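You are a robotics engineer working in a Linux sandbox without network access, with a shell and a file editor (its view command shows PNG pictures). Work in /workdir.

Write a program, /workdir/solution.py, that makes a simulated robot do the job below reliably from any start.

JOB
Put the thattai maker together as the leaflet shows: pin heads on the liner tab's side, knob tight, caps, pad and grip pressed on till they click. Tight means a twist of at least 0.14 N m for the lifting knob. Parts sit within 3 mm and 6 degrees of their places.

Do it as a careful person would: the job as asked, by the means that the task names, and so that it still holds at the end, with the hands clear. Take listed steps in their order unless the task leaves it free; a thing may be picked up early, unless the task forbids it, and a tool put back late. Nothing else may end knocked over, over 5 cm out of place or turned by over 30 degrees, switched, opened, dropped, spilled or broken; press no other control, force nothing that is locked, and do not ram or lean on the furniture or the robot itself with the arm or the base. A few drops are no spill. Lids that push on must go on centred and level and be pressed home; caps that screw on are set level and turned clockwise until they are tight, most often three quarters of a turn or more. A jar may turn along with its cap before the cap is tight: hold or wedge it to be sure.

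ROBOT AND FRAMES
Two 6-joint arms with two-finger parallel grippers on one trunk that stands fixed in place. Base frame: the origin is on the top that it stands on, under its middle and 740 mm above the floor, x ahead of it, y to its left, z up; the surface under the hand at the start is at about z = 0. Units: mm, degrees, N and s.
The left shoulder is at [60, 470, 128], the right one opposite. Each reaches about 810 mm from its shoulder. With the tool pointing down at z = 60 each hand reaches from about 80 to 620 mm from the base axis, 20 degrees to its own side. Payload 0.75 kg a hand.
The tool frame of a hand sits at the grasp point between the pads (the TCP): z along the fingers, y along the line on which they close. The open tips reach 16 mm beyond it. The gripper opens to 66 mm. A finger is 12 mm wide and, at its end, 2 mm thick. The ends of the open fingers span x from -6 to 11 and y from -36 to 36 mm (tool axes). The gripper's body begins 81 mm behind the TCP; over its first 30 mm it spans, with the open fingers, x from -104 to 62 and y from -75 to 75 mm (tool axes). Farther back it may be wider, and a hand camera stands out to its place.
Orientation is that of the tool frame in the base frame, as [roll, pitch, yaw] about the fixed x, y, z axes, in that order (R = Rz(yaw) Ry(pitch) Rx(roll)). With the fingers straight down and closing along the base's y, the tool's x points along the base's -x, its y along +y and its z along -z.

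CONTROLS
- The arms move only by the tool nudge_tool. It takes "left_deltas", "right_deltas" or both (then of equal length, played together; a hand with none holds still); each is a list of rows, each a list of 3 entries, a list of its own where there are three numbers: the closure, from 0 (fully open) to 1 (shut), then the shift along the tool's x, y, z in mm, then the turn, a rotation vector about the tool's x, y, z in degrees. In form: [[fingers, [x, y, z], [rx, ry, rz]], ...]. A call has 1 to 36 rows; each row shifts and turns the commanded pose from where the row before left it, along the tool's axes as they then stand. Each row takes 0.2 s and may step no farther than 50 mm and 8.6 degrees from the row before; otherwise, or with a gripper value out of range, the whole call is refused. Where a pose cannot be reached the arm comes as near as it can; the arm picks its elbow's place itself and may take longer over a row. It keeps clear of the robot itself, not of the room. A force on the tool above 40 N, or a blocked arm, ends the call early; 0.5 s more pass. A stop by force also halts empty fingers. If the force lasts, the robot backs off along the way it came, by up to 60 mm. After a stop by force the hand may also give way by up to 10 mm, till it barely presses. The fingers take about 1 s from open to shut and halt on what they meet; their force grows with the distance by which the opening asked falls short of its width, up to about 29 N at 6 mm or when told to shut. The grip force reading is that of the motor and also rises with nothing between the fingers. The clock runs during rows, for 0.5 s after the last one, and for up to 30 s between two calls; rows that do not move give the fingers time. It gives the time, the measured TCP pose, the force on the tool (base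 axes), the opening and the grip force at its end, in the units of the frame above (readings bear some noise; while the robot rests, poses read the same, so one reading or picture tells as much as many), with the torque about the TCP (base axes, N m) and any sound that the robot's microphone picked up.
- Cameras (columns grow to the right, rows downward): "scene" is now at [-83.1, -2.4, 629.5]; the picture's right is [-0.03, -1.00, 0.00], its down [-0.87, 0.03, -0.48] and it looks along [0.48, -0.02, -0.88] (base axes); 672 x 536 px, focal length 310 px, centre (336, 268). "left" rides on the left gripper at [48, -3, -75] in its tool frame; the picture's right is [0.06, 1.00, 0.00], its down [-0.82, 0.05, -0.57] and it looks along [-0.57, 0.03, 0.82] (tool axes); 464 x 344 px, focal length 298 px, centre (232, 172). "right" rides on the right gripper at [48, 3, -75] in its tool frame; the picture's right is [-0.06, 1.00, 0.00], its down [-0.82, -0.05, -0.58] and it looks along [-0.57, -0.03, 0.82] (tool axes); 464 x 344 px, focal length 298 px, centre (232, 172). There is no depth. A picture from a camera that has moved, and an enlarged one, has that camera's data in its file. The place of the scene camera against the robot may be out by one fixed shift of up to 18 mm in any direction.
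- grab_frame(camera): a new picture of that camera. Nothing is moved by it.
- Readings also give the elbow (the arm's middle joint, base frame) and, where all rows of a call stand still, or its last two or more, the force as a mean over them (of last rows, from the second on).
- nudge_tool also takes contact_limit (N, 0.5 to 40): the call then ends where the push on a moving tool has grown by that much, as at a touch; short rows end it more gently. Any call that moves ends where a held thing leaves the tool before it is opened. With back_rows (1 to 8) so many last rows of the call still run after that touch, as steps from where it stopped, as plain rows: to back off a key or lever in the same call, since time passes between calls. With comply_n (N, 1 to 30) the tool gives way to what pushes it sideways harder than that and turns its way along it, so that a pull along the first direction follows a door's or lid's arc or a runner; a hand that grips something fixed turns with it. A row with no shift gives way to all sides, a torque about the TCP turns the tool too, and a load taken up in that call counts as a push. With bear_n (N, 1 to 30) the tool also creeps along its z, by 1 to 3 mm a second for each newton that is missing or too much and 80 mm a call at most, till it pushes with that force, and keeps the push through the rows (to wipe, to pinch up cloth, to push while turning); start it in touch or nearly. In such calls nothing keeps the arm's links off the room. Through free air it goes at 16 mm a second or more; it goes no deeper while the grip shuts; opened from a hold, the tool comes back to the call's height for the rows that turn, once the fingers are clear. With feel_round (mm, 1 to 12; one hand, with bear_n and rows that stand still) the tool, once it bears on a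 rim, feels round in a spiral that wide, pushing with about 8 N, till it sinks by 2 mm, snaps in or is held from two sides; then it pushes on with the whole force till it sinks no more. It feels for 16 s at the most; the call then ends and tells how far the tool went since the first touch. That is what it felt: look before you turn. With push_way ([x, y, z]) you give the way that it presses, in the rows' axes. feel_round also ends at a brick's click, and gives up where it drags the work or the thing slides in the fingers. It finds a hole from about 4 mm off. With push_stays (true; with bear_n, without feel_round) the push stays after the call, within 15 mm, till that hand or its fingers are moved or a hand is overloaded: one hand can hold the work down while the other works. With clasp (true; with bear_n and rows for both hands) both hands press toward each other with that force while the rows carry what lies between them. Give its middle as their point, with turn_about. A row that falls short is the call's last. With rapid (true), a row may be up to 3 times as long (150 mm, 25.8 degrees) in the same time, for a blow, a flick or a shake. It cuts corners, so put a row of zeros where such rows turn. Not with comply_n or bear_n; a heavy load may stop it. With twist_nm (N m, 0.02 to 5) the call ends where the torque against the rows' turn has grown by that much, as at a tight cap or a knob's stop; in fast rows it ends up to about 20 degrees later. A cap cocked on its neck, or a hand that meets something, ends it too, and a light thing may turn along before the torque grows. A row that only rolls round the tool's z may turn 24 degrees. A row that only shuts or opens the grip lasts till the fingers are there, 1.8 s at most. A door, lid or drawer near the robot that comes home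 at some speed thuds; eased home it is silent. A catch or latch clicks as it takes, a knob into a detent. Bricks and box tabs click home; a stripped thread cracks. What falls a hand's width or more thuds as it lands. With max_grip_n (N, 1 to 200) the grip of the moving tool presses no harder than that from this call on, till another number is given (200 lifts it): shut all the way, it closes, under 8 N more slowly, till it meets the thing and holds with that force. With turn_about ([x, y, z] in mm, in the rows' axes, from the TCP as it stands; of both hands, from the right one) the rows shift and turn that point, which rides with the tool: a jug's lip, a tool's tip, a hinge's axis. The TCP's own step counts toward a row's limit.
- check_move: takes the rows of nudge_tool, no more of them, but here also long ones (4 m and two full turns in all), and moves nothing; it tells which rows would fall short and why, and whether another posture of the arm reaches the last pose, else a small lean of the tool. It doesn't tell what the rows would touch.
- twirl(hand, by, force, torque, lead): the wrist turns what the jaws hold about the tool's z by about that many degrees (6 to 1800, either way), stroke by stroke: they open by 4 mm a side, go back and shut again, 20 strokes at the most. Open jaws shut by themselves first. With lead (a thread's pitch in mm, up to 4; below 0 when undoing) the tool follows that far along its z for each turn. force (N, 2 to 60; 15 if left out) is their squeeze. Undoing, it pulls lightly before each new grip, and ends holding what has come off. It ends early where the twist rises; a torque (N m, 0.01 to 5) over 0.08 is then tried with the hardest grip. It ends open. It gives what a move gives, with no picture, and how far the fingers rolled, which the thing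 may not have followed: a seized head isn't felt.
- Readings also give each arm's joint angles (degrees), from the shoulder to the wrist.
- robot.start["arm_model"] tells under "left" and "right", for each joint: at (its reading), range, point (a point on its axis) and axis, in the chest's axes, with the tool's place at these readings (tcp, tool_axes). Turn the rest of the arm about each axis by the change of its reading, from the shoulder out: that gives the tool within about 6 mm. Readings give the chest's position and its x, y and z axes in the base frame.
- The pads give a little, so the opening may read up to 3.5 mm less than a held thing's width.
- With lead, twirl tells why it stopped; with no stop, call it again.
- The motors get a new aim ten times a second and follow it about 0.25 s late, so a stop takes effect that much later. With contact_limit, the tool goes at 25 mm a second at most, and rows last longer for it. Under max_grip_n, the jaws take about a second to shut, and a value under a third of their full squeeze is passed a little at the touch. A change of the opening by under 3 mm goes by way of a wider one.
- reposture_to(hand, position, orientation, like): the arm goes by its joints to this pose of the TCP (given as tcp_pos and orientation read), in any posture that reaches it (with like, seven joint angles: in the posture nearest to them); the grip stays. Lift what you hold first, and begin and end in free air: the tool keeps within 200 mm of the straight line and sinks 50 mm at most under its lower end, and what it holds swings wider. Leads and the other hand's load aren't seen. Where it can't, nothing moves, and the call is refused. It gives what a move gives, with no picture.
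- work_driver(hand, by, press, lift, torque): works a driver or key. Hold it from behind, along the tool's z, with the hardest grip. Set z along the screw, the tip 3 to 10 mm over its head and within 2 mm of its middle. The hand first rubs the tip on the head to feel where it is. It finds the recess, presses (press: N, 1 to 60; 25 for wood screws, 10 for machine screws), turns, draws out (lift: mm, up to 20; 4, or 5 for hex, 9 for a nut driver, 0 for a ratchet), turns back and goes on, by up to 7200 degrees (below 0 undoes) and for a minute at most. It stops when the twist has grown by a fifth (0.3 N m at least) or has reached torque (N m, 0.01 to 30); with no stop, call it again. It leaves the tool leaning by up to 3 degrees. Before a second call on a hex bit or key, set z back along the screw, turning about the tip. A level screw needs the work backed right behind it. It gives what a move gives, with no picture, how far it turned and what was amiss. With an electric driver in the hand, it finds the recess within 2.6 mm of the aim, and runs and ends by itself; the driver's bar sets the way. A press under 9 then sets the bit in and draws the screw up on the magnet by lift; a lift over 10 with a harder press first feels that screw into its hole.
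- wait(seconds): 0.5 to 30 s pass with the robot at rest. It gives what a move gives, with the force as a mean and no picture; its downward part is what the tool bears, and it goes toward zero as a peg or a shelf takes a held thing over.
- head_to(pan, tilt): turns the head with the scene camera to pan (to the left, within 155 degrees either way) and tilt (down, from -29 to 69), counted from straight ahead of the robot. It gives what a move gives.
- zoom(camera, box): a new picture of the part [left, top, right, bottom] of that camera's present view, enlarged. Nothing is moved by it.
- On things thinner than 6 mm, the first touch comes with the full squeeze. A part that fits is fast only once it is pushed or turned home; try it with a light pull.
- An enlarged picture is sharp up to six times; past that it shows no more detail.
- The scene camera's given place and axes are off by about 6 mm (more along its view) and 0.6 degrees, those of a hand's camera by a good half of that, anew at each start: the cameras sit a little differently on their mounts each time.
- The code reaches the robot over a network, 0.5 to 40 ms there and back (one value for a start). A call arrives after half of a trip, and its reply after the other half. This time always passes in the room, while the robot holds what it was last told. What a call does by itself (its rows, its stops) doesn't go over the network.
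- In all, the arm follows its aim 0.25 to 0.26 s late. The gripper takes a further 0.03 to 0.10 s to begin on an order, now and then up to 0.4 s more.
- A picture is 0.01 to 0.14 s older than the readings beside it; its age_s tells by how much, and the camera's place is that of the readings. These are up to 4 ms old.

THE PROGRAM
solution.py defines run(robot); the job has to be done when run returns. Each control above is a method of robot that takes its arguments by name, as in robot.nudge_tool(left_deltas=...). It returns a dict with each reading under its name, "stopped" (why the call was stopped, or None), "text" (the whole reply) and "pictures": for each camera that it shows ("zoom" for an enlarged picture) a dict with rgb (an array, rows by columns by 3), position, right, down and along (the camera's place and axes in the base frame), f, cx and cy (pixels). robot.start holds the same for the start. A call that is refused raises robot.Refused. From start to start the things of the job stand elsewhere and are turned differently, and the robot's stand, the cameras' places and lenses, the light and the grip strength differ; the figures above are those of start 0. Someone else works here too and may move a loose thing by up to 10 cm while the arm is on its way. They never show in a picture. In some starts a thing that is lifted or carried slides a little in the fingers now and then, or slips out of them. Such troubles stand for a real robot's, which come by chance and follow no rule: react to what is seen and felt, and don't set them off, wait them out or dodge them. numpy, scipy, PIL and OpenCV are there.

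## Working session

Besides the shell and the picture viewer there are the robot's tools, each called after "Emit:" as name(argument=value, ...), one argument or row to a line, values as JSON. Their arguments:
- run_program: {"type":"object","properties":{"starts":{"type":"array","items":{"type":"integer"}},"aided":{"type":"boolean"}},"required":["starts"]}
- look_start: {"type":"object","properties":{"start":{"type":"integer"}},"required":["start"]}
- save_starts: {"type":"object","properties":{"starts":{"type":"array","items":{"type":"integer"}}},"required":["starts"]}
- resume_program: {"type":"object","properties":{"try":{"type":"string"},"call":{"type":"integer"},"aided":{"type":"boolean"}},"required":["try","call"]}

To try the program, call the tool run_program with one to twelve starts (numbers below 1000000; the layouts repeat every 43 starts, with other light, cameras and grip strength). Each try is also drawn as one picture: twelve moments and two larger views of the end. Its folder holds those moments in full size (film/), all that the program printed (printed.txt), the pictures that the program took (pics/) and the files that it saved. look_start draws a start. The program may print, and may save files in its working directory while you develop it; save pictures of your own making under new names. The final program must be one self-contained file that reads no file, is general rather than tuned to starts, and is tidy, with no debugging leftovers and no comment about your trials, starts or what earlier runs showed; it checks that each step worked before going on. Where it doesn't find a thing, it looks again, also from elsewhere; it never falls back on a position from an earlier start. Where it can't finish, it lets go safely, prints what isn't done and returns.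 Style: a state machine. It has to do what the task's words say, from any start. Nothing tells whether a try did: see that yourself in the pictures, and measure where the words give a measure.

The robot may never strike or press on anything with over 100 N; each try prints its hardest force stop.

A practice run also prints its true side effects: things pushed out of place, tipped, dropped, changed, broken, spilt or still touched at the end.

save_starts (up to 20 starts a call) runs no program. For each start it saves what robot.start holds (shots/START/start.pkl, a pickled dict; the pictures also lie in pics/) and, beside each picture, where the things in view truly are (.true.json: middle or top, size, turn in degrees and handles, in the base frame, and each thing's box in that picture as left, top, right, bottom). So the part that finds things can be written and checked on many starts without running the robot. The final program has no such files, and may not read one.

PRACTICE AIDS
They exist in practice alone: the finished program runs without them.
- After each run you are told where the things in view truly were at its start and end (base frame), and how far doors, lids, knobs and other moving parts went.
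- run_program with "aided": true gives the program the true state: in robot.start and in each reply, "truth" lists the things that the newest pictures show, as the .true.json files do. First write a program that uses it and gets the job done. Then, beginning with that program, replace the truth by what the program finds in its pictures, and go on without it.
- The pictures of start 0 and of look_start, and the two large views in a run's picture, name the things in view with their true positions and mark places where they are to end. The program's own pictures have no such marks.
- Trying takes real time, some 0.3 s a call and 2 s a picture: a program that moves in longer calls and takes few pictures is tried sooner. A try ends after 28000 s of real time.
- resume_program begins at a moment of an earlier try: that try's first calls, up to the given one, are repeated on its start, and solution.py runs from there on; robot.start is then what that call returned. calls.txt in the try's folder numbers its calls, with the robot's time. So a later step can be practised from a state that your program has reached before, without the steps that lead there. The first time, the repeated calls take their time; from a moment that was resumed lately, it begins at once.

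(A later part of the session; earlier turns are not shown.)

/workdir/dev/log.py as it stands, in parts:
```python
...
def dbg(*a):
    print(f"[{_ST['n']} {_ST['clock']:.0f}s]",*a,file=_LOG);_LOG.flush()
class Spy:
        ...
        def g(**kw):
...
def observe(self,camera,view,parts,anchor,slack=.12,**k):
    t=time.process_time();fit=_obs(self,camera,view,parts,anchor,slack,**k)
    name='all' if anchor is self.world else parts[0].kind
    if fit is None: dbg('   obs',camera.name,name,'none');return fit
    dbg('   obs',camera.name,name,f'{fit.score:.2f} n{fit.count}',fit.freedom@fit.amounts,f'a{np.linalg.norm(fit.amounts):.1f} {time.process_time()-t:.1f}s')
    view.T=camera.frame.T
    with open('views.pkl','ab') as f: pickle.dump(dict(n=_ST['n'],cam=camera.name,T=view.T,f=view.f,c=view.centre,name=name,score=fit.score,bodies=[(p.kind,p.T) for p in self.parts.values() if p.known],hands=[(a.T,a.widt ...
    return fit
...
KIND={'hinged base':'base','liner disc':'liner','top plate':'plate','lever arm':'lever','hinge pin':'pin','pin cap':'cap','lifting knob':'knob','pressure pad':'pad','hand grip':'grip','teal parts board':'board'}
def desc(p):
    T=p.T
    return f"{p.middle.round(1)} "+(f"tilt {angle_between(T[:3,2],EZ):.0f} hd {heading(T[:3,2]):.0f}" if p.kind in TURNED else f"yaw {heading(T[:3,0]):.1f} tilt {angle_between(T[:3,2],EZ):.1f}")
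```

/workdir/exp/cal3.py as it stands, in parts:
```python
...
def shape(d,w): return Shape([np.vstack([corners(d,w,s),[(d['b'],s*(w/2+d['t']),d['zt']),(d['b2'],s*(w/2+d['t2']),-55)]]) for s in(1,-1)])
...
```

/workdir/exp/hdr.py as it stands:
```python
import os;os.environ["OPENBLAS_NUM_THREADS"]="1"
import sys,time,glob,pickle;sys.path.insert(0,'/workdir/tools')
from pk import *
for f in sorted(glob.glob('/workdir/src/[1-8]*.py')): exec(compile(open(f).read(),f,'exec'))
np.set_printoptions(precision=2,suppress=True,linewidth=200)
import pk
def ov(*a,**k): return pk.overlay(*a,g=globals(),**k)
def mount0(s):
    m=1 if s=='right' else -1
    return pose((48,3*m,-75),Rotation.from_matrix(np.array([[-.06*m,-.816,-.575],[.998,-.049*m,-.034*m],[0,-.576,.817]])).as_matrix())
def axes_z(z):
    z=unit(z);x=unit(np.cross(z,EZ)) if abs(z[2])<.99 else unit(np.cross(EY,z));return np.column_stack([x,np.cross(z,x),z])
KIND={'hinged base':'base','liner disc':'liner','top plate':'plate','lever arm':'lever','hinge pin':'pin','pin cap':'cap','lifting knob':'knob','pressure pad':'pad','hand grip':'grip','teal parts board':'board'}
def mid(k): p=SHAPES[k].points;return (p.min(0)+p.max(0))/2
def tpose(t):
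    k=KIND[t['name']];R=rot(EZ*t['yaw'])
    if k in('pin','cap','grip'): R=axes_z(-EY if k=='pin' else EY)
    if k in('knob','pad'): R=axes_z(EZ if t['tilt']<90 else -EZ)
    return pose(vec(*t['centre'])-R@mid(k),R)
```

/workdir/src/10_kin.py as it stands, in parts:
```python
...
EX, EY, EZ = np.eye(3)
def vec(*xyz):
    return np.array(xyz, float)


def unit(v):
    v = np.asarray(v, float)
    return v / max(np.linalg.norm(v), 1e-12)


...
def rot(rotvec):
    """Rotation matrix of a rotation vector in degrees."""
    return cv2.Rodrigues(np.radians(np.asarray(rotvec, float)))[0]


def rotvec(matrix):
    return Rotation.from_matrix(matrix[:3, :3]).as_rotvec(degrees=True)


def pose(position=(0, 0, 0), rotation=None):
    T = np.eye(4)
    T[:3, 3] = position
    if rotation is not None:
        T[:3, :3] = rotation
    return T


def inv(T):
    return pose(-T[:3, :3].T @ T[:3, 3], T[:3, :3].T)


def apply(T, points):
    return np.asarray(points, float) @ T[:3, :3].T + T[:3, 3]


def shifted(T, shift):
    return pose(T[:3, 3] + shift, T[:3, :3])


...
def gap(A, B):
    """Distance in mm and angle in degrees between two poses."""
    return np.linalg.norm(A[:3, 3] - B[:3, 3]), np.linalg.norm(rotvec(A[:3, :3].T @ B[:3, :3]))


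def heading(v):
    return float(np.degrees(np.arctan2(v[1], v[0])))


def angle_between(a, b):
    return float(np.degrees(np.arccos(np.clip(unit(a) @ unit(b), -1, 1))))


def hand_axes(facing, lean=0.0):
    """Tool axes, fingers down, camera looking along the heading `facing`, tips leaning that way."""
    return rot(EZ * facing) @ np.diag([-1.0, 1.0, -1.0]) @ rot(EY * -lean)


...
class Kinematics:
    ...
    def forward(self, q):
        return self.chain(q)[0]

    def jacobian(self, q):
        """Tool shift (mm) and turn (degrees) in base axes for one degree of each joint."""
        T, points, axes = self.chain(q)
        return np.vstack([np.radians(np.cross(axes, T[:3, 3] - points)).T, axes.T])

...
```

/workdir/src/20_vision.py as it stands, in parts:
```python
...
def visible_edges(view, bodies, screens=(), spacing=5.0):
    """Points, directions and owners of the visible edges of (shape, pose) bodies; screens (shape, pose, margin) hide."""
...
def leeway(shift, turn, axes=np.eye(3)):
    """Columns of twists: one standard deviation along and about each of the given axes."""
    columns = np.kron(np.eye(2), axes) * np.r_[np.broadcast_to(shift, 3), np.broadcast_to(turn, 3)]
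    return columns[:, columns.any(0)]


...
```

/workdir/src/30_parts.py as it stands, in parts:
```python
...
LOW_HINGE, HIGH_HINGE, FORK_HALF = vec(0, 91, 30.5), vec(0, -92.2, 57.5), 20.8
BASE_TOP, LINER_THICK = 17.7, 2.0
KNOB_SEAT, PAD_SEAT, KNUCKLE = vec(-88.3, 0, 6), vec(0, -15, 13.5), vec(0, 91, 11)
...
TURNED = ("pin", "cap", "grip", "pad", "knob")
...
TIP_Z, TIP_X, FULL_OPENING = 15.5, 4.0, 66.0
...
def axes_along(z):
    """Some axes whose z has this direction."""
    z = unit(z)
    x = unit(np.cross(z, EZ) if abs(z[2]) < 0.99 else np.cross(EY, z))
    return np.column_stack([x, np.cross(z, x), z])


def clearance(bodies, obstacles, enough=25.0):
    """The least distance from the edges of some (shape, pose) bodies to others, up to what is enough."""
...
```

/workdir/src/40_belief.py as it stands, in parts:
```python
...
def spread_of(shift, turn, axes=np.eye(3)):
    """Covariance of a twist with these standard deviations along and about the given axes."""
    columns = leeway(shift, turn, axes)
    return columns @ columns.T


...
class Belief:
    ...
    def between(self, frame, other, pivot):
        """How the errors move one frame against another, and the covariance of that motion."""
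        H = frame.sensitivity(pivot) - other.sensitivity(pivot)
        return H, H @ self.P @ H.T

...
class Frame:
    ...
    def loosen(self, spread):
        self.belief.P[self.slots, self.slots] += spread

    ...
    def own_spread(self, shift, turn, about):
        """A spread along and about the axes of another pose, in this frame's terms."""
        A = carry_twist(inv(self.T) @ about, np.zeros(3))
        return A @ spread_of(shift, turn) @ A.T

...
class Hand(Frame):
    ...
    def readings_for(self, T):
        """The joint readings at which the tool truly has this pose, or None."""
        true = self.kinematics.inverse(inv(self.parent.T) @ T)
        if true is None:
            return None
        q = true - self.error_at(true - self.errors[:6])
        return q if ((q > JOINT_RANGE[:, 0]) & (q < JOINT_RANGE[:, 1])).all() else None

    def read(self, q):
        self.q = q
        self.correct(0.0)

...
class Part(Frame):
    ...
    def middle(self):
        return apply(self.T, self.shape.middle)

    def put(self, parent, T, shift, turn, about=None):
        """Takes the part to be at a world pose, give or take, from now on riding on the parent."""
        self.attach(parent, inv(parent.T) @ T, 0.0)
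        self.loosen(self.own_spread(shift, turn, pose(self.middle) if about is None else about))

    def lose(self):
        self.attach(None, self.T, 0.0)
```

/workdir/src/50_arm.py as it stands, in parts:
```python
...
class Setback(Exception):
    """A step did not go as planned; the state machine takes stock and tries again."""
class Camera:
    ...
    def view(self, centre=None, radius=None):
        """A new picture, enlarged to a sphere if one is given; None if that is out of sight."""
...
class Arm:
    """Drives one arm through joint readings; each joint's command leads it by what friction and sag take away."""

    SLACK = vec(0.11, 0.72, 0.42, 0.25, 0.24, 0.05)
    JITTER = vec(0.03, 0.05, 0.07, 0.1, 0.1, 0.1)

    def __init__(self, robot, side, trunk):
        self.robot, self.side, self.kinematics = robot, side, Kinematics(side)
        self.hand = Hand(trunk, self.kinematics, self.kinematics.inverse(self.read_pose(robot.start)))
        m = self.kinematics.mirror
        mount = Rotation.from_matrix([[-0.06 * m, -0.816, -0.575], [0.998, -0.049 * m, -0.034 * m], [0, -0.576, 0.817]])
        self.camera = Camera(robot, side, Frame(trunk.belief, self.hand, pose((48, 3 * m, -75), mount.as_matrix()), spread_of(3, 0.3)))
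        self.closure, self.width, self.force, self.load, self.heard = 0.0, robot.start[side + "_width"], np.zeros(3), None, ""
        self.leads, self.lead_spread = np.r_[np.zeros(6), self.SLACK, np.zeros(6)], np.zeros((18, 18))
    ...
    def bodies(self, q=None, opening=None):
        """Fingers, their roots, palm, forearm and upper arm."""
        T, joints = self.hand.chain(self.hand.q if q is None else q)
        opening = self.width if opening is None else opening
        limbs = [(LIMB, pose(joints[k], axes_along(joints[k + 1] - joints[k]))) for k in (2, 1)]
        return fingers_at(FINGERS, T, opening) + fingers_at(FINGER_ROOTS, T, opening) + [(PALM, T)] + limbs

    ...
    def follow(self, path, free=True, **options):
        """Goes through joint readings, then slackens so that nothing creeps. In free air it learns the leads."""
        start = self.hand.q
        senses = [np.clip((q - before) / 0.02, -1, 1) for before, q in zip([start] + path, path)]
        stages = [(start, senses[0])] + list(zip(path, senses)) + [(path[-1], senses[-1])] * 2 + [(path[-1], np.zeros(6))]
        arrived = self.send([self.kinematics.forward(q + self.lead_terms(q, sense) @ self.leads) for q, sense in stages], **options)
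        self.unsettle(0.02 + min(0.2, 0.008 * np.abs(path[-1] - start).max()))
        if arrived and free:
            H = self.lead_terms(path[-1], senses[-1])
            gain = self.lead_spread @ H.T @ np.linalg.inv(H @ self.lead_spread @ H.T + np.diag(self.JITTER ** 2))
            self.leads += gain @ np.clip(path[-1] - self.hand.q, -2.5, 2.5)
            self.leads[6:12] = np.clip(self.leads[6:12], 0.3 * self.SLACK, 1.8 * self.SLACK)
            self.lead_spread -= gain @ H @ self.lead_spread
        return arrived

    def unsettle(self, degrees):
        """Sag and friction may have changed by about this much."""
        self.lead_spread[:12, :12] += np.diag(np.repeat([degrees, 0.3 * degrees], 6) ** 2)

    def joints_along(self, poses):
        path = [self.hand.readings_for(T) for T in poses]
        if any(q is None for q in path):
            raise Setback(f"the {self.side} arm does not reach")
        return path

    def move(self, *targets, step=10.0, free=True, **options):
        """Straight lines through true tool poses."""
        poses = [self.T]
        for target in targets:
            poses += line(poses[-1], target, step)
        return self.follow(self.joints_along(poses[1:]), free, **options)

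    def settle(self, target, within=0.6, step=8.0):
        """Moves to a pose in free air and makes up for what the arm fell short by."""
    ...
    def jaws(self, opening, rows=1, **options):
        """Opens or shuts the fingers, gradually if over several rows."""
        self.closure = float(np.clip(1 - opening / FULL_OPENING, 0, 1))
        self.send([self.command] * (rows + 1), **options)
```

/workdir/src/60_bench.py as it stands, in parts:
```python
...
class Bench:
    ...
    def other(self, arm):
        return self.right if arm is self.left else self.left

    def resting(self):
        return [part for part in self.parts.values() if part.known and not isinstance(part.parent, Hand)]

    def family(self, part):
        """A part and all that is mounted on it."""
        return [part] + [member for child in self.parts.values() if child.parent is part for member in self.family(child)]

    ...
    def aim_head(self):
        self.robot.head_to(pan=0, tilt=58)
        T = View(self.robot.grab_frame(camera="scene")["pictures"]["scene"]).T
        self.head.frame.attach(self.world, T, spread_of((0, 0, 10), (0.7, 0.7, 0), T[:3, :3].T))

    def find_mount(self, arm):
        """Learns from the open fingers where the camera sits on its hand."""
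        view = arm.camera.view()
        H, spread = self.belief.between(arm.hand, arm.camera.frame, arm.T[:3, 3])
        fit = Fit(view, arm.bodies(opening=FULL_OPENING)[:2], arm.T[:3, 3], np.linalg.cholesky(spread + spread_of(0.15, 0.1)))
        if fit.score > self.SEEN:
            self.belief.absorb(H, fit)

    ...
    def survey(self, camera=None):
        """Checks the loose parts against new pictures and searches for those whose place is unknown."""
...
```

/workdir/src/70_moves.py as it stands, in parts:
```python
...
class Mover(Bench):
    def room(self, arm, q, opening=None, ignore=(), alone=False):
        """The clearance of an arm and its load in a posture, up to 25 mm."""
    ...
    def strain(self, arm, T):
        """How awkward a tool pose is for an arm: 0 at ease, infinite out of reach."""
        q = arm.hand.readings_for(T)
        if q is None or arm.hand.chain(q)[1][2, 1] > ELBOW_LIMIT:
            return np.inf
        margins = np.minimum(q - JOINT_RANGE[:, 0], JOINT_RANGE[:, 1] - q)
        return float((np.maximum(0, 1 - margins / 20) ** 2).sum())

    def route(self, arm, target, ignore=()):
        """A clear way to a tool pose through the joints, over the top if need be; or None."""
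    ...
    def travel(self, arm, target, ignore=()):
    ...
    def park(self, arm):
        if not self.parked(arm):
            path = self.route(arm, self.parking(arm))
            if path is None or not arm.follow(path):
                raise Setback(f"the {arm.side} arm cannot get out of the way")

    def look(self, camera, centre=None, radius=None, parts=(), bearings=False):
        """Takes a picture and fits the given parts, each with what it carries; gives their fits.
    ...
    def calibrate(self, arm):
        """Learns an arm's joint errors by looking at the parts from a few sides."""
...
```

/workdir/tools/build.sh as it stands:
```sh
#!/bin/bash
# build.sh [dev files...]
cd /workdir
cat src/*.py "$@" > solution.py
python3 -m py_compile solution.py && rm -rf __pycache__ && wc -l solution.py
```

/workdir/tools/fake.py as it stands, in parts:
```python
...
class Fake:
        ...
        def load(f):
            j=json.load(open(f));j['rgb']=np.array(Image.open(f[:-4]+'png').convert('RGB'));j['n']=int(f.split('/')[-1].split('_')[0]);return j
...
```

View /workdir/pics/m.png

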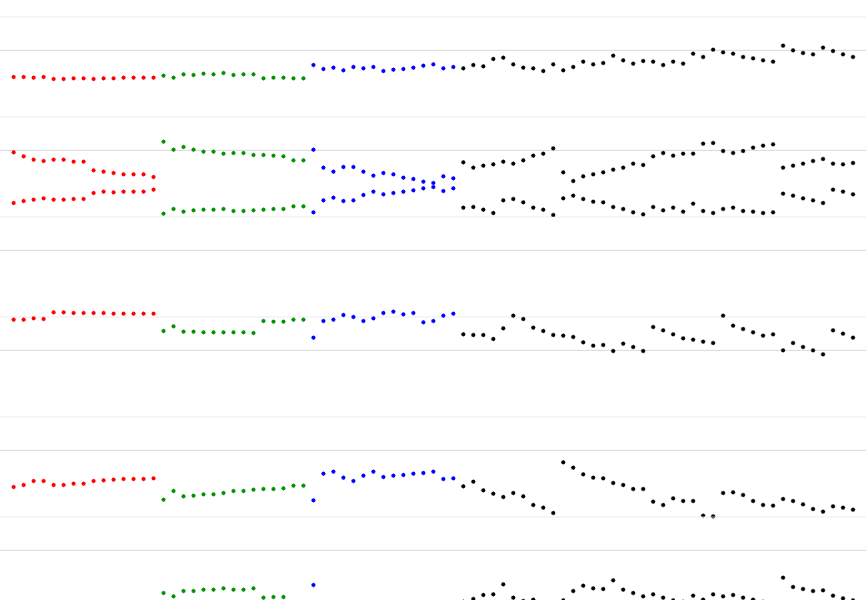

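```bash
cd /workdir && python3 - <<'E'
s=open('src/50_arm.py').read()
s=s.replace('''    JITTER = vec(0.03, 0.05, 0.07, 0.1, 0.1, 0.1)
''','')
s=s.replace("senses = [np.clip((q - before) / 0.02, -1, 1)","senses = [np.clip((q - before) * min(len(path), 8) / 0.08, -1, 1)")
s=s.replace('''            gain = self.lead_spread @ H.T @ np.linalg.inv(H @ self.lead_spread @ H.T + np.diag(self.JITTER ** 2))
''','''            jitter = np.linalg.solve(self.kinematics.jacobian(path[-1]), leeway(0.4, 0.13))
            stuck = np.diag(np.where(np.abs(senses[-1]) < 1, 1.0, 0.002))
            gain = self.lead_spread @ H.T @ np.linalg.inv(H @ self.lead_spread @ H.T + jitter @ jitter.T + stuck)
''')
s=s.replace('''        start = self.hand.q
        senses''','''        start = self.hand.q
        before = ([start] + path)[-2]
        last = np.abs(path[-1] - before).max()
        path = path[:-1] + [path[-1] + (before - path[-1]) * rest / last for rest in (1.0, 0.45, 0.15) if rest < 0.7 * last] + path[-1:]
        senses''')
open('src/50_arm.py','w').write(s)
E
cat > src/80_handling.py <<'E'


# ---------------------------------------------------------------- picking up, lining up, letting go

class Grasp:
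    """A pinch at a point of a part: the camera looks `forward`, the fingers point `down` and lean forward."""

    def __init__(self, point, forward, down, lean, depth, width, cost=0.0, across=TIP_X):
        R = np.column_stack([-forward, np.cross(forward, down), down]) @ rot(EY * -lean)
        self.pinch = pose((across, 0, TIP_Z - depth))
        self.tool = pose(point, R) @ inv(self.pinch)
        self.width, self.cost = width, cost


def spun(seat, tool, wanted):
    """The seat of a turned part, spun so that the tool that holds it has nearly the wanted axes."""
    M = tool[:3, :3] @ wanted.T @ seat[:3, :3]
    return seat @ pose(rotation=rot(EZ * heading((M[0, 0] + M[1, 1], M[0, 1] - M[1, 0]))))


class Handler(Mover):
    GAPE = 14.0

    def best_grasp(self, arm, part, options):
        """The easiest (cost, grasp, later tool poses, anything) option with room for the fingers, or None."""
        rated, at_pick = [], {}
        for option in options:
            cost, grasp, later = option[:3]
            T = part.T @ grasp.tool
            if grasp not in at_pick:
                at_pick[grasp] = self.strain(arm, T) + self.strain(arm, shifted(T, EZ * 45))
            if at_pick[grasp] < np.inf:
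                rated.append((cost + grasp.cost + at_pick[grasp] + sum(self.strain(arm, U) for U in later), option))
        best, rooms = (np.inf, None), {}
        for cost, option in sorted(rated, key=lambda entry: entry[0]):
            if cost >= best[0]:
                break
            grasp = option[1]
            if grasp not in rooms:
                T = part.T @ grasp.tool
                rooms[grasp] = min(self.room(arm, arm.hand.readings_for(shifted(T, EZ * up)), min(grasp.width + self.GAPE, FULL_OPENING),
                                             self.family(part), alone=True) for up in (0, 20, 45))
            cost += max(0, 1 - rooms[grasp] / 6)
            if rooms[grasp] > 0.5 and cost < best[0]:
                best = cost, option
        return best[1]

    def confirm(self, arm, part):
        """Looks through the hand's camera; a part that is not where it was is given up as moved."""
        fit, = self.look(arm.camera, parts=[part], bearings=True)
        if fit is None or fit.score < self.SEEN:
            part.lose()
            raise Setback(f"the {part.kind} is not where it was")

    def pick(self, arm, part, grasp, lift=45.0):
        if arm.closure > 0:
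            arm.jaws(FULL_OPENING)
        self.travel(arm, shifted(part.T @ grasp.tool, EZ * 45))
        part.loosen(part.own_spread((0.7, 0.7, 0.2), (0, 0, 0.5), pose(part.middle)))
        self.confirm(arm, part)
        arm.closure = max(0.0, 1 - (grasp.width + self.GAPE) / FULL_OPENING)
        arm.settle(shifted(part.T @ grasp.tool, EZ * 22), 2.5)
        self.confirm(arm, part)
        arm.settle(part.T @ grasp.tool, 1.2, 5.0)
        arm.jaws(0)
        self.hold(arm, part, grasp)
        self.check_hold(arm)
        if lift:
            arm.move(shifted(arm.T, EZ * lift), step=6.0)
            self.check_hold(arm)

    def hold(self, arm, part, grasp):
        """The shut fingers centre a part and square it to themselves."""
        offset = (inv(arm.T) @ part.T @ grasp.tool)[:3, 3] * (1, 0, 1)
        part.put(arm.hand, arm.T @ pose(offset) @ inv(grasp.tool), (1, 0.3, 1), (2, 3, 1.5), arm.T @ grasp.pinch)
        arm.load, arm.grasp = part, grasp
        arm.unsettle(0.3)

    def check_hold(self, arm):
        if not -3.8 < arm.width - arm.grasp.width < 3:
            part, arm.load = arm.load, None
            part.lose()
            raise Setback(f"the {arm.side} hand does not hold the {part.kind}")

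    def release(self, arm, parent, rise=45.0):
        part, arm.load = arm.load, None
        part.put(parent, part.T, 1.0, 1.5)
        arm.jaws(arm.width + 6)
        arm.jaws(arm.grasp.width + self.GAPE)
        arm.unsettle(0.3)
        if rise:
            arm.move(shifted(arm.T, EZ * rise), step=6.0)

    def watch(self, worker, focus, last):
        """Brings the idle hand's camera to where it sees the held part from the side, clear of the worker's way."""
        arm, part = self.other(worker), worker.load
        m, ahead = arm.kinematics.mirror, worker.bodies(worker.joints_along([last])[0])
        screens = [(*body, 2.0) for body in worker.bodies()] + [(*other.body, 0.0) for other in self.resting()]
        lens, rated = arm.camera.lens, []
        for facing, lean, distance in itertools.product((90, 65, 115, 40, 140), (35, 22), (210, 260)):
            R = hand_axes(m * facing, lean)
            T = pose(focus - R @ apply(arm.camera.frame.local, EZ * distance), R)
            if self.strain(arm, T) < 0.5:
                lens.T = T @ arm.camera.frame.local
                points = visible_edges(lens, [part.body], screens, 300 / distance)[0]
                near = (np.linalg.norm(points - focus, axis=1) < 60).sum()
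                rated.append((near * (1 - abs(facing - 90) / 250) * (1 + lean / 200) * (1 - distance / 1000), T))
        for _, T in sorted(rated, key=lambda entry: -entry[0]):
            q = arm.hand.readings_for(T)
            if self.room(arm, q, FULL_OPENING) > 12 and clearance(arm.bodies(q, FULL_OPENING), ahead) > 15:
                path = self.route(arm, T)
                if path:
                    arm.closure = 0.0
                    return arm.follow(path)
        return False

    def inspect(self, part, host, focus, radius, arms):
        """Looks at a part and its host from all sides; gives how well each of the two was seen."""
        fits = []
        for camera in [arm.camera for arm in arms] + [self.head]:
            fits.append(self.look(camera, focus, radius, [self.base, part]))
        return [sum(f.score * f.count for f in column if f) / (1 + sum(f.count for f in column if f)) for column in zip(*fits)]

    def tool_for(self, arm, goal):
        """The tool pose that gives the held part a pose; a turned part keeps its spin."""
        tool = inv(arm.load.local)
        return (spun(goal, tool, arm.T[:3, :3]) if arm.load.kind in TURNED else goal) @ tool

    def misfit(self, part, goal, point):
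        """How far a point of a part is from where it should be, and the part's angle from its goal."""
        angle = angle_between(part.T[:3, 2], goal[:3, 2]) if part.kind in TURNED else gap(part.T, goal)[1]
        return apply(part.T, point) - apply(goal, point), angle

    def line_up(self, arm, host, local, point, radius, arms, within=0.7):
        """Brings the held part to a pose against its host, by sight."""
        part = arm.load
        for attempt in range(5):
            self.check_hold(arm)
            seen = self.inspect(part, host, apply(host.T @ local, point), radius, arms)
            miss, angle = self.misfit(part, host.T @ local, point)
            dbg('LINE', part.kind, np.round(seen, 2), miss, round(angle, 2), 'inhand', (inv(arm.grasp.pinch) @ part.local @ arm.grasp.tool @ arm.grasp.pinch)[:3, 3], rotvec(part.local @ arm.grasp.tool), 'sd', np.sqrt(np.diag(self.belief.between(part, host, apply(part.T, point))[1])))
            if attempt and np.linalg.norm(miss) < 1.5 + within and angle < 1.2:
                break
            arm.settle(self.tool_for(arm, host.T @ local), 1.2, 4.0)
E
sed -i '1i import itertools\n' src/10_kin.py
cat > dev/t4.py <<'E'
def start(robot):
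    robot=Spy(robot);J=Handler(robot)
    for a in J.arms: J.park(a)
    J.aim_head();J.survey()
    dbg([n for n,p in J.parts.items() if not p.known])
    for a in J.arms: J.find_mount(a);J.calibrate(a)
    return J
def rel(p,h,L=np.eye(4)):
    D=inv(h.T)@p.T;return f"{p.kind} at {D[:3,3]-L[:3,3]} rot {rotvec(D[:3,:3]@L[:3,:3].T)}"
def after(J,a,p,h,L,arms):
    f=apply(h.T@L,p.shape.middle)
    for c in [x.camera for x in arms]+[J.head]:
        v=c.view(f,p.shape.radius+40)
        if v is None: continue
        J.observe(c,v,[m for m in J.family(J.base) if m is not p],J.base);J.observe(c,v,[p],p)
    dbg('AFTER',rel(p,h,L),'base',desc(J.base),[(t['centre'],t['yaw'],t['tilt']) for t in _ST['truth'] if KIND.get(t['name']) in(p.kind,'base')])
def shake(J): J.base.loosen(spread_of((1.5,1.5,0),(0,0,1)))
def carry(J,a,p,g,h,L,way,off,pt,rad,wanted=None,watch=True):
    dbg('=====',p.kind)
    J.pick(a,p,g)
    if wanted is not None: L=inv(h.T)@spun(h.T@L,g.tool,wanted)
    J.travel(a,shifted(h.T@shifted(L,-way*(off+8))@g.tool,EZ*(10 if way[2] else 0)))
    p.loosen(p.own_spread((1.5,.2,1.5),(2,4,1),a.T@g.pinch))
    arms=[a]
    if watch and J.watch(a,apply(h.T@shifted(L,-way*off),pt),h.T@L@g.tool): arms.append(J.other(a))
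    for x in arms: J.look(x.camera,bearings=True)
    J.line_up(a,h,shifted(L,-way*off),pt,rad,arms)
    return L,arms
def run(robot):
    J=start(robot);P=J.parts;B=J.base;R,Lf=J.right,J.left
    p=P['liner'];g=Grasp((98,0,12),EY,-EZ,0,7.5,4)
    L,arms=carry(J,R,p,g,B,pose(EZ*BASE_TOP),-EZ,18,vec(0,0,0),115,watch=False)
    R.move(J.tool_for(R,B.T@shifted(L,EZ*.5)),step=2,free=False);J.release(R,B);after(J,R,p,B,L,arms);J.park(R)
    p=P['plate'];g=Grasp((0,15,16),EY,-EZ,20,4,9)
    L,arms=carry(J,Lf,p,g,B,pose(LOW_HINGE-KNUCKLE),-EZ,23,KNUCKLE,90)
    for z in(14,7,0):
        Lf.move(J.tool_for(Lf,B.T@shifted(L,EZ*z)),step=1.5,free=False);shake(J);p.loosen(p.own_spread((.5,.2,.5),(1,3,1),Lf.T@g.pinch));after(J,Lf,p,B,L,arms)
    J.release(Lf,B);after(J,Lf,p,B,L,arms);J.park(Lf)
    p=max((P['low pin'],P['high pin']),key=lambda p:p.middle[1]);dn=unit(p.T[2,:3]*(-1,-1,0));g=Grasp((0,0,9.5),-EZ,dn,25,5,18)
    L,arms=carry(J,R,p,g,B,pose(LOW_HINGE+EX*FORK_HALF,axes_along(EX)),-EX,59,-EZ*54,60,hand_axes(90,25))
    for z in(46,30,15,5,-1):
        R.move(J.tool_for(R,B.T@shifted(L,EX*z)),step=2,free=False);shake(J);p.loosen(p.own_spread((.5,.2,.5),(1,2,1),R.T@g.pinch));after(J,R,p,B,L,arms)
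    J.release(R,B);after(J,R,p,B,L,arms);J.park(R);pin,Lp=p,L
    p=max((P['low cap'],P['high cap']),key=lambda p:p.middle[0]);dn=unit(p.T[2,:3]*(-1,-1,0));g=Grasp((0,0,11),-EZ,dn,30,5,18)
    L,arms=carry(J,Lf,p,g,B,pose(LOW_HINGE-EX*FORK_HALF,axes_along(-EX)),EX,18,EZ*0,45,hand_axes(-90,30))
    for z in(9,4,0,-4,-8):
        Lf.move(J.tool_for(Lf,B.T@shifted(L,-EX*z)),step=1.5,free=False);shake(J);p.loosen(p.own_spread((.5,.2,.5),(1,2,1),Lf.T@g.pinch));after(J,Lf,p,B,L,arms)
    J.release(Lf,B);after(J,Lf,p,B,L,arms);pin.loosen(spread_of((0,0,5),0));after(J,Lf,pin,B,Lp,arms);J.park(Lf)
E
tools/build.sh dev/log.py dev/t4.py
```

```text
1366 solution.py
```

Emit:
run_program(
  starts=[27],
  aided=true,
)

```text
start 27: the program ran to its end; ended at 340 s after 201 calls; force stops 0; side effects: none; picture: runs/016_start27/film.png
truly, at the start (base frame, mm): hinged base middle [310.0, -42.0, 47.0], turned -90.0 degrees; liner disc middle [370.0, -307.0, 24.0], turned -90.0 degrees; top plate middle [362.0, 214.0, 23.0], turned -90.0 degrees; lever arm middle [240.0, -282.0, 32.0], turned 180.0 degrees; hinge pin middle [170.0, -232.0, 32.0], turned 89.0 degrees; hinge pin middle [170.0, -342.0, 32.0], turned 89.0 degrees; pressure pad middle [364.0, 90.0, 19.0], turned -112.0 degrees; lifting knob middle [83.0, 228.0, 14.0], turned -90.0 degrees; hand grip middle [172.0, 195.0, 34.0], turned -90.0 degrees; pin cap middle [217.0, 78.0, 32.0], turned -90.0 degrees; pin cap middle [162.0, 78.0, 32.0], turned -90.0 degrees; teal parts board middle [291.0, -41.0, 16.0], turned -90.0 degrees; thattai maker leaflet middle [603.0, 65.0, 133.0], turned -85.0 degrees
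truly, at the end (base frame, mm): hinged base middle [312.0, -44.0, 47.0], turned -92.0 degrees; liner disc middle [312.0, -58.0, 44.0], turned -91.0 degrees; top plate middle [328.0, -29.0, 45.0], turned -92.0 degrees; lever arm middle [240.0, -282.0, 32.0], turned 180.0 degrees; hinge pin middle [402.0, -52.0, 43.0], turned -22.0 degrees; hinge pin middle [170.0, -342.0, 32.0], turned 89.0 degrees; pressure pad middle [364.0, 90.0, 19.0], turned -112.0 degrees; lifting knob middle [83.0, 228.0, 14.0], turned -90.0 degrees; hand grip middle [172.0, 195.0, 34.0], turned -90.0 degrees; pin cap middle [404.0, -16.0, 43.0], turned 84.0 degrees; pin cap middle [162.0, 78.0, 32.0], turned -90.0 degrees; teal parts board middle [291.0, -42.0, 16.0], turned -90.0 degrees; thattai maker leaflet middle [603.0, 65.0, 133.0], turned -85.0 degrees; checked cloth middle [599.0, -399.0, 16.0], its own corners [[633.0, -364.0, 1.0], [575.0, -300.0, 3.0], [542.0, -469.0, 7.0], [697.0, -483.0, 1.0]], 29% lying open
```

```bash
cd /workdir && sed -n '/=====/,$p' runs/016_start27/log.txt | grep -v ' obs ' | sed 's/dq \[[^]]*\]//; s/  */ /g' | cut -c1-250
```

```text
[37 90s] ===== liner
[38 94s] mv r 12 [ 379.6 -381.8 76. ] err [-0.5 2.4 -0.89] F [-1.3 -0.9 -0.6] w 65.9 
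[40 97s] mv r 3 [ 380.2 -382.4 53.9] err [ 0.13 1.81 -0.02] F [ 0.2 -0.9 -2.8] w 17.6 
[42 100s] mv r 5 [ 379.6 -383.6 31.3] err [-0.57 0.65 -0.69] F [-0.1 1.2 -1.6] w 17.6 
[44 105s] mv r 8 [ 379.7 -382.6 77.1] err [0.05 0.88 0.69] F [ 1.7 0.6 -1.4] w 3.0 
[45 110s] mv r 19 [ 324.8 -136.7 85.7] err [ 2.69 -2.56 -0.05] F [-3.3 -3.6 -2. ] w 3.0 
[48 110s] LINE liner [0.8 0.78] [ 6.42 -2.87 17.49] 0.7 inhand [-0.61 0.03 0.5 ] [-0.42 0.13 0. ] sd [0.68 0.2 0.98 0.26 0.24 0.26]
[49 114s] mv r 5 [ 321.2 -133.7 67.7] err [-0.68 0.03 -0.64] F [-1.3 -1.6 -1.8] w 3.0 
[51 114s] LINE liner [0.8 0.78] [-1.02 0.04 -0.82] 0.53 inhand [-0.74 0. 0.83] [-0.32 0.17 -0.12] sd [0.52 0.17 0.79 0.2 0.18 0.19]
[52 117s] mv r 9 C [ 322. -133.3 52.4] err [0.21 0.5 1.29] F [-0.3 1.1 1. ] w 3.0 
[55 123s] mv r 8 [ 323.4 -132.7 96.3] err [ 0.87 0.65 -1.14] F [4.3 5.6 0.4] w 17.8 
[57 123s] AFTER liner at [-0.39 -0.73 2.01] rot [-0.03 0.18 0.57] base [319.2 -35.9 48.4] yaw -90.4 tilt 0.0 [([310.0, -42.0, 47.0], -90.0, 0), ([311.0, -56.0, 44.0], -89.0, 0)]
[58 130s] mv r 23 [ 331.1 -449.1 251.7] err [1.12 0.95 1.76] F [-0.3 -0.7 -0.8] w 17.8 
[58 130s] ===== plate
[59 135s] mv l 18 [369.5 202.4 85.4] err [-0.68 -1.1 0.29] F [ 0.4 0.2 -0.4] w 65.9 
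[61 138s] mv l 3 [370.1 204.2 62.5] err [-0.07 0.8 0.29] F [ 0.6 -1.1 -0.6] w 23.2 
[63 141s] mv l 5 [370.2 203.1 40.1] err [ 0.05 -0.33 -0.01] F [-0.5 -0.3 -0.8] w 23.2 
[65 146s] mv l 8 [369.2 204.3 77.8] err [-1.4 1.4 -7.63] F [ 2.3 -3.4 -5.7] w 9.7 
[66 154s] mv l 30 [334.4 -36.5 98. ] err [ 0.37 -0.56 -2.73] F [-4.9 11.4 -7.3] w 9.7 
[67 160s] mv r 20 [ 405.7 -139.3 124.5] err [-0.02 0.89 -0.86] F [5. 2.5 0.7] w 65.9 
[72 160s] LINE plate [0.69 0.7 ] [ 0.98 -1.22 18.14] 0.89 inhand [ 1.14 -0.06 0.01] [-0.14 -0.55 -0.05] sd [0.32 0.36 0.54 0.21 0.31 0.18]
[73 164s] mv l 5 [332.7 -36.3 80. ] err [-2.63 -0.51 -3.12] F [-2.1 5.6 -6.3] w 9.7 
[74 165s] mv l 2 [337.1 -35. 82.2] err [ 1.77 0.79 -0.92] F [-2. 6.9 -5.7] w 9.7 
[75 167s] mv l 1 [336.2 -36.6 83.7] err [ 0.87 -0.81 0.68] F [ 3.6 -9.2 -2.1] w 9.7 
[76 168s] mv l 1 [335.3 -36.1 83. ] err [-0.03 -0.31 -0.02] F [ 2.1 -4.9 -3. ] w 9.7 
[79 168s] LINE plate [0.7 0.68] [ 0.1 0.6 -1.13] 0.19 inhand [ 1.19 -0.08 -0.06] [-0.17 -0.61 -0.02] sd [0.29 0.31 0.46 0.18 0.24 0.16]
[80 171s] mv l 6 C [336.2 -35.4 73.3] err [ 0.77 0.38 -0.77] F [ 0.2 0.1 -4. ] w 9.7 
[83 171s] AFTER plate at [-0.68 1.28 12.95] rot [ 1.08 0.33 -0.17] base [319.2 -35.8 48.4] yaw -90.3 tilt 0.0 [([310.0, -42.0, 47.0], -90.0, 0), ([327.0, -26.0, 57.0], -90.0, 1)]
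[84 175s] mv l 5 C [335.9 -35.8 67. ] err [ 0.39 -0.06 -0.04] F [ 0.2 -0.5 -3.5] w 9.7 
[87 175s] AFTER plate at [0.09 0.5 6.88] rot [ 0.25 0.12 -0.21] base [319.3 -35.8 48.4] yaw -90.3 tilt 0.1 [([310.0, -42.0, 47.0], -90.0, 0), ([326.0, -26.0, 50.0], -90.0, 0)]
[88 177s] mv l 5 C [335.8 -36.4 61.9] err [ 0.27 -0.64 1.85] F [-0.4 1.6 -3. ] w 9.7 
[91 177s] AFTER plate at [0.42 0.52 1.94] rot [ 0.39 -0.06 -0.11] base [319.3 -35.8 48.4] yaw -90.3 tilt 0.1 [([310.0, -42.0, 47.0], -90.0, 0), ([326.0, -27.0, 45.0], -90.0, 0)]
[94 184s] mv l 8 [338.1 -36.8 107.6] err [ 1.98 -0.79 0.14] F [ 4.5 -12.9 2.1] w 22.7 
[97 184s] AFTER plate at [0.37 0.45 1.96] rot [0.29 0.05 0.01] base [319.3 -35.8 48.4] yaw -90.3 tilt 0.0 [([310.0, -42.0, 47.0], -90.0, 0), ([326.0, -27.0, 45.0], -90.0, 0)]
[99 196s] mv l 44 [328.1 420.1 254.9] err [-1.95 0.1 5.02] F [0.1 0.3 1.3] w 22.7 
[99 196s] ===== pin
[100 203s] mv r 28 [ 177.7 -257.5 89.3] err [ 0.41 -3.01 1.07] F [-0.6 -2.3 -0.3] w 65.9 
[102 206s] mv r 4 [ 176.1 -254.9 65.6] err [-1.09 -0.36 0.48] F [-0.6 -0.6 0.4] w 32.1 
[104 209s] mv r 5 [ 176.5 -254.3 43.6] err [-0.74 0.14 0.39] F [ 1.8 1.6 -0.3] w 32.1 
[106 214s] mv r 8 [ 176.3 -254.7 89.5] err [-0.7 -0.18 0.59] F [ 0. -2.2 1. ] w 16.7 
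[107 221s] mv r 29 [ 407.1 -131.8 50.9] err [-2.58 2.63 -2.88] F [-1.7 -1. -1.6] w 16.7 
[108 229s] mv l 30 [325.2 4.4 106.6] err [ 0.09 -1.23 -0.39] F [ 0.9 -1.5 1. ] w 65.9 
[113 229s] LINE pin [0.7 0.75] [-1.43 -6.7 -4.22] 0.97 inhand [-0.5 -0.01 1.81] [-0.06 0.74 -0.17] sd [0.39 0.27 0.46 0.39 2.4 0.36]
[114 233s] mv r 2 [ 409.5 -128. 54.2] err [-0.48 -0.24 -1.03] F [-2.8 -1.9 1. ] w 16.7 
[117 233s] LINE pin [0.7 0.77] [-0.63 0.01 -1.34] 0.3 inhand [-0.41 0.01 1.74] [-0.22 0.76 -0.12] sd [0.33 0.25 0.39 0.29 2.28 0.27]
[118 236s] mv r 7 C [ 411.2 -118.5 54.4] err [ 1.17 -3.79 -0.8 ] F [-5.4 -6.1 0.7] w 16.7 
[121 236s] AFTER pin at [51.12 0.23 -0.7 ] rot [-0.65 1.18 0.68] base [319.6 -35.1 48.4] yaw -89.9 tilt 0.1 [([310.0, -41.0, 47.0], -90.0, 0), ([402.0, -93.0, 43.0], -3.0, 90), ([170.0, -342.0, 32.0], 89.0, 90)]
[122 241s] mv r 11 C [410.6 -97. 54.7] err [-0.14 -0.06 -0.58] F [-6.5 -4. 0.1] w 16.7 
[125 241s] AFTER pin at [30.76 -0.29 -0.36] rot [-0.72 0.39 -0.07] base [319.7 -34.8 48.4] yaw -89.7 tilt 0.1 [([310.0, -41.0, 47.0], -90.0, 0), ([402.0, -73.0, 44.0], -2.0, 90), ([170.0, -342.0, 32.0], 89.0, 90)]
[126 244s] mv r 8 C [411.1 -80.4 55.1] err [ 0.12 0.84 -0.24] F [-5.4 -3.1 -0.5] w 16.7 
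[129 244s] AFTER pin at [14.36 -0.18 -0.17] rot [-0.86 0.25 0.52] base [319.7 -34.8 48.4] yaw -89.7 tilt 0.1 [([310.0, -41.0, 47.0], -90.0, 0), ([402.0, -56.0, 44.0], 2.0, 90), ([170.0, -342.0, 32.0], 89.0, 90)]
[130 248s] mv r 5 C [410.7 -71.5 55.1] err [-0.3 -0.48 -0.22] F [-7.8 -5.6 -0.6] w 16.7 
[133 248s] AFTER pin at [ 5.17 -0.3 -0.06] rot [-0.81 0.36 0.51] base [319.7 -34.9 48.4] yaw -89.7 tilt 0.1 [([310.0, -41.0, 47.0], -90.0, 0), ([402.0, -47.0, 44.0], 2.0, 90), ([170.0, -342.0, 32.0], 89.0, 90)]
[134 251s] mv r 4 C [410.2 -66. 54.9] err [-0.73 -0.86 -0.53] F [-4.1 -4.4 1.8] w 16.7 
[137 251s] AFTER pin at [-0.12 -0.72 -0.3 ] rot [-0.65 0.76 0.17] base [319.7 -34.8 48.4] yaw -89.7 tilt 0.1 [([310.0, -41.0, 47.0], -90.0, 0), ([402.0, -42.0, 43.0], 0.0, 90), ([170.0, -342.0, 32.0], 89.0, 90)]
[140 257s] mv r 8 [411.4 -64.9 90.4] err [ 1.01 0.38 -9.67] F [ 0.7 0.8 -2.9] w 31.6 
[143 257s] AFTER pin at [-0.14 -0.72 -0.28] rot [-0.66 0.48 -0.06] base [319.7 -34.8 48.4] yaw -89.7 tilt 0.1 [([310.0, -41.0, 47.0], -90.0, 0), ([401.0, -42.0, 43.0], -1.0, 90), ([170.0, -342.0, 32.0], 89.0, 90)]
[144 265s] mv r 27 [ 329.4 -448.7 252.8] err [-0.55 1.31 2.85] F [ 1.2 0.5 -0.1] w 31.6 
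[144 265s] ===== cap
[145 270s] mv l 16 [225. 88.9 87.8] err [ 0.43 1.57 -0.34] F [-0.3 -2.3 -0.4] w 65.9 
[147 273s] mv l 3 [225.5 88.2 65.6] err [0.89 0.56 0.56] F [ 1.6 -2.8 1.1] w 32.1 
[149 276s] mv l 5 [226.5 88.7 43.4] err [1.74 0.9 0.39] F [ 0.9 -1.4 -1.7] w 32.1 
[150 278s] mv l 1 [224.6 88.9 43. ] err [-0.06 1.1 -0.11] F [0.2 0.9 0.2] w 32.1 
[152 283s] mv l 8 [224.7 89.2 88.3] err [-0.36 -0.3 0.6 ] F [ 0.2 -2. -1. ] w 17.0 
[153 290s] mv l 25 [408. 24.5 51.2] err [-2.34 -0.89 -2.38] F [-6.1 5. -0.4] w 17.0 
[154 296s] mv r 21 [358.5 -98.5 80.3] err [ 0.42 -1.27 2.71] F [-1.2 -1.2 -0.6] w 65.6 
[159 296s] LINE cap [0.66 0.78] [-1.83 1.28 0.06] 0.77 inhand [-2.48 0.03 2.87] [0.27 1.02 0.19] sd [0.32 0.23 0.38 0.81 2.31 0.82]
[160 300s] mv l 1 [411.2 20. 54.8] err [ 0.81 -1.18 0.11] F [ 1.9 -2.7 -0.3] w 17.0 
[161 301s] mv l 1 [410.1 20.3 53.9] err [-0.29 -0.78 -0.89] F [ 1.9 -2.2 0.9] w 17.0 
[162 303s] mv l 1 [410.6 21.3 54.1] err [ 0.21 0.22 -0.69] F [ 0. 0. -0.4] w 17.0 
[165 303s] LINE cap [0.66 0.77] [ 0.03 1.15 -1.9 ] 0.13 inhand [-2.43 0.05 2.69] [0.35 0.94 0.03] sd [0.31 0.21 0.37 0.59 2.19 0.61]
[166 305s] mv l 1 [411.5 20.6 56.1] err [ 1.03 -0.37 1.51] F [ 1.8 -1.5 1.2] w 17.0 
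[167 307s] mv l 1 [410.3 21.8 53.9] err [-0.07 0.83 -0.79] F [-2.8 2. -0.9] w 17.0 
[170 307s] LINE cap [0.67 0.77] [-0.64 0.3 -0.35] 0.11 inhand [-2.45 0.05 2.73] [0.36 1. 0.06] sd [0.29 0.2 0.35 0.49 2.08 0.51]
[171 311s] mv l 7 C [410.6 13.1 54.1] err [ 0.14 1.13 -0.64] F [-5.6 5.2 -0.6] w 17.0 
[174 311s] AFTER cap at [-10.48 0.61 -0.83] rot [-0.41 0.54 0.12] base [319.6 -34.7 48.4] yaw -89.8 tilt 0.1 [([310.0, -41.0, 47.0], -90.0, 0), ([402.0, 1.0, 43.0], -69.0, 89), ([162.0, 78.0, 32.0], -90.0, 88)]
[175 314s] mv l 5 C [410. 6.7 54.3] err [-0.38 -0.32 -0.41] F [-6.1 4.7 -2. ] w 17.0 
[178 314s] AFTER cap at [-3.6 -0.36 -0.62] rot [-0.38 0.36 0.56] base [319.7 -34.7 48.4] yaw -89.8 tilt 0.1 [([310.0, -41.0, 47.0], -90.0, 0), ([401.0, -6.0, 43.0], -57.0, 89), ([162.0, 78.0, 32.0], -90.0, 88)]
[179 317s] mv l 3 C [410.7 2.8 54.8] err [ 0.22 -0.36 -0.08] F [-2.5 3.2 0.1] w 17.0 
[182 317s] AFTER cap at [-0.03 0.13 -0.06] rot [-0.51 0.02 -0.22] base [319.7 -34.7 48.4] yaw -89.8 tilt 0.1 [([310.0, -41.0, 47.0], -90.0, 0), ([402.0, -10.0, 44.0], -47.0, 89), ([162.0, 78.0, 32.0], -90.0, 88)]
[183 320s] mv l 3 C [411.7 0.7 54.8] err [ 1.1 1.59 -0.05] F [0.2 2. 1. ] w 17.0 
[186 320s] AFTER cap at [0. 0.57 0.21] rot [-0.48 -0.1 0.85] base [320. -35.7 48.4] yaw -90.6 tilt 0.1 [([311.0, -42.0, 47.0], -90.0, 0), ([403.0, -12.0, 44.0], -31.0, 90), ([162.0, 78.0, 32.0], -90.0, 88)]
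[187 324s] mv l 6 C [413. -3.2 54.8] err [ 1.65 4.12 -0.08] F [-8.3 10.3 -1.3] w 17.0 
[190 324s] AFTER cap at [-0.21 0.46 0.18] rot [-0.34 0.03 1.66] base [320.7 -37.5 48.4] yaw -92.0 tilt 0.1 [([312.0, -44.0, 47.0], -92.0, 0), ([404.0, -16.0, 44.0], -40.0, 90), ([162.0, 78.0, 32.0], -90.0, 88)]
[193 330s] mv l 8 [412.6 -6.2 92. ] err [ 1.51 -0.32 -9.12] F [ 6.8 -7.8 -1.1] w 32.1 
[196 330s] AFTER cap at [-0.54 -0.27 -0.08] rot [-0.35 -2.4 0.76] base [320.7 -37.6 48.4] yaw -92.0 tilt 0.1 [([312.0, -44.0, 47.0], -92.0, 0), ([404.0, -16.0, 43.0], 84.0, 93), ([162.0, 78.0, 32.0], -90.0, 88)]
[199 330s] AFTER pin at [ 3.76 -0.86 -0.3 ] rot [-0.69 0.45 -0.16] base [320.6 -37.6 48.4] yaw -92.0 tilt 0.1 [([312.0, -44.0, 47.0], -92.0, 0), ([402.0, -52.0, 43.0], -22.0, 90), ([170.0, -342.0, 32.0], 89.0, 90)]
[201 340s] mv l 32 [327.5 419.4 255.1] err [-2.53 -0.61 5.19] F [-2.3 1.5 -1.9] w 32.1 
```

```bash
cd /workdir && python3 tools/show.py 016* 77 78 79 115 116 117 168 169 170 -H -s .8; sed -n '138,142p' runs/016_start27/calls.txt
```

```text
no pic 78
no pic 79
no pic 115
no pic 116
no pic 168
138 252.7 s nudge_tool
139 253.8 s nudge_tool
140 257.1 s nudge_tool
141 257.1 s zoom
142 257.4 s zoom
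```

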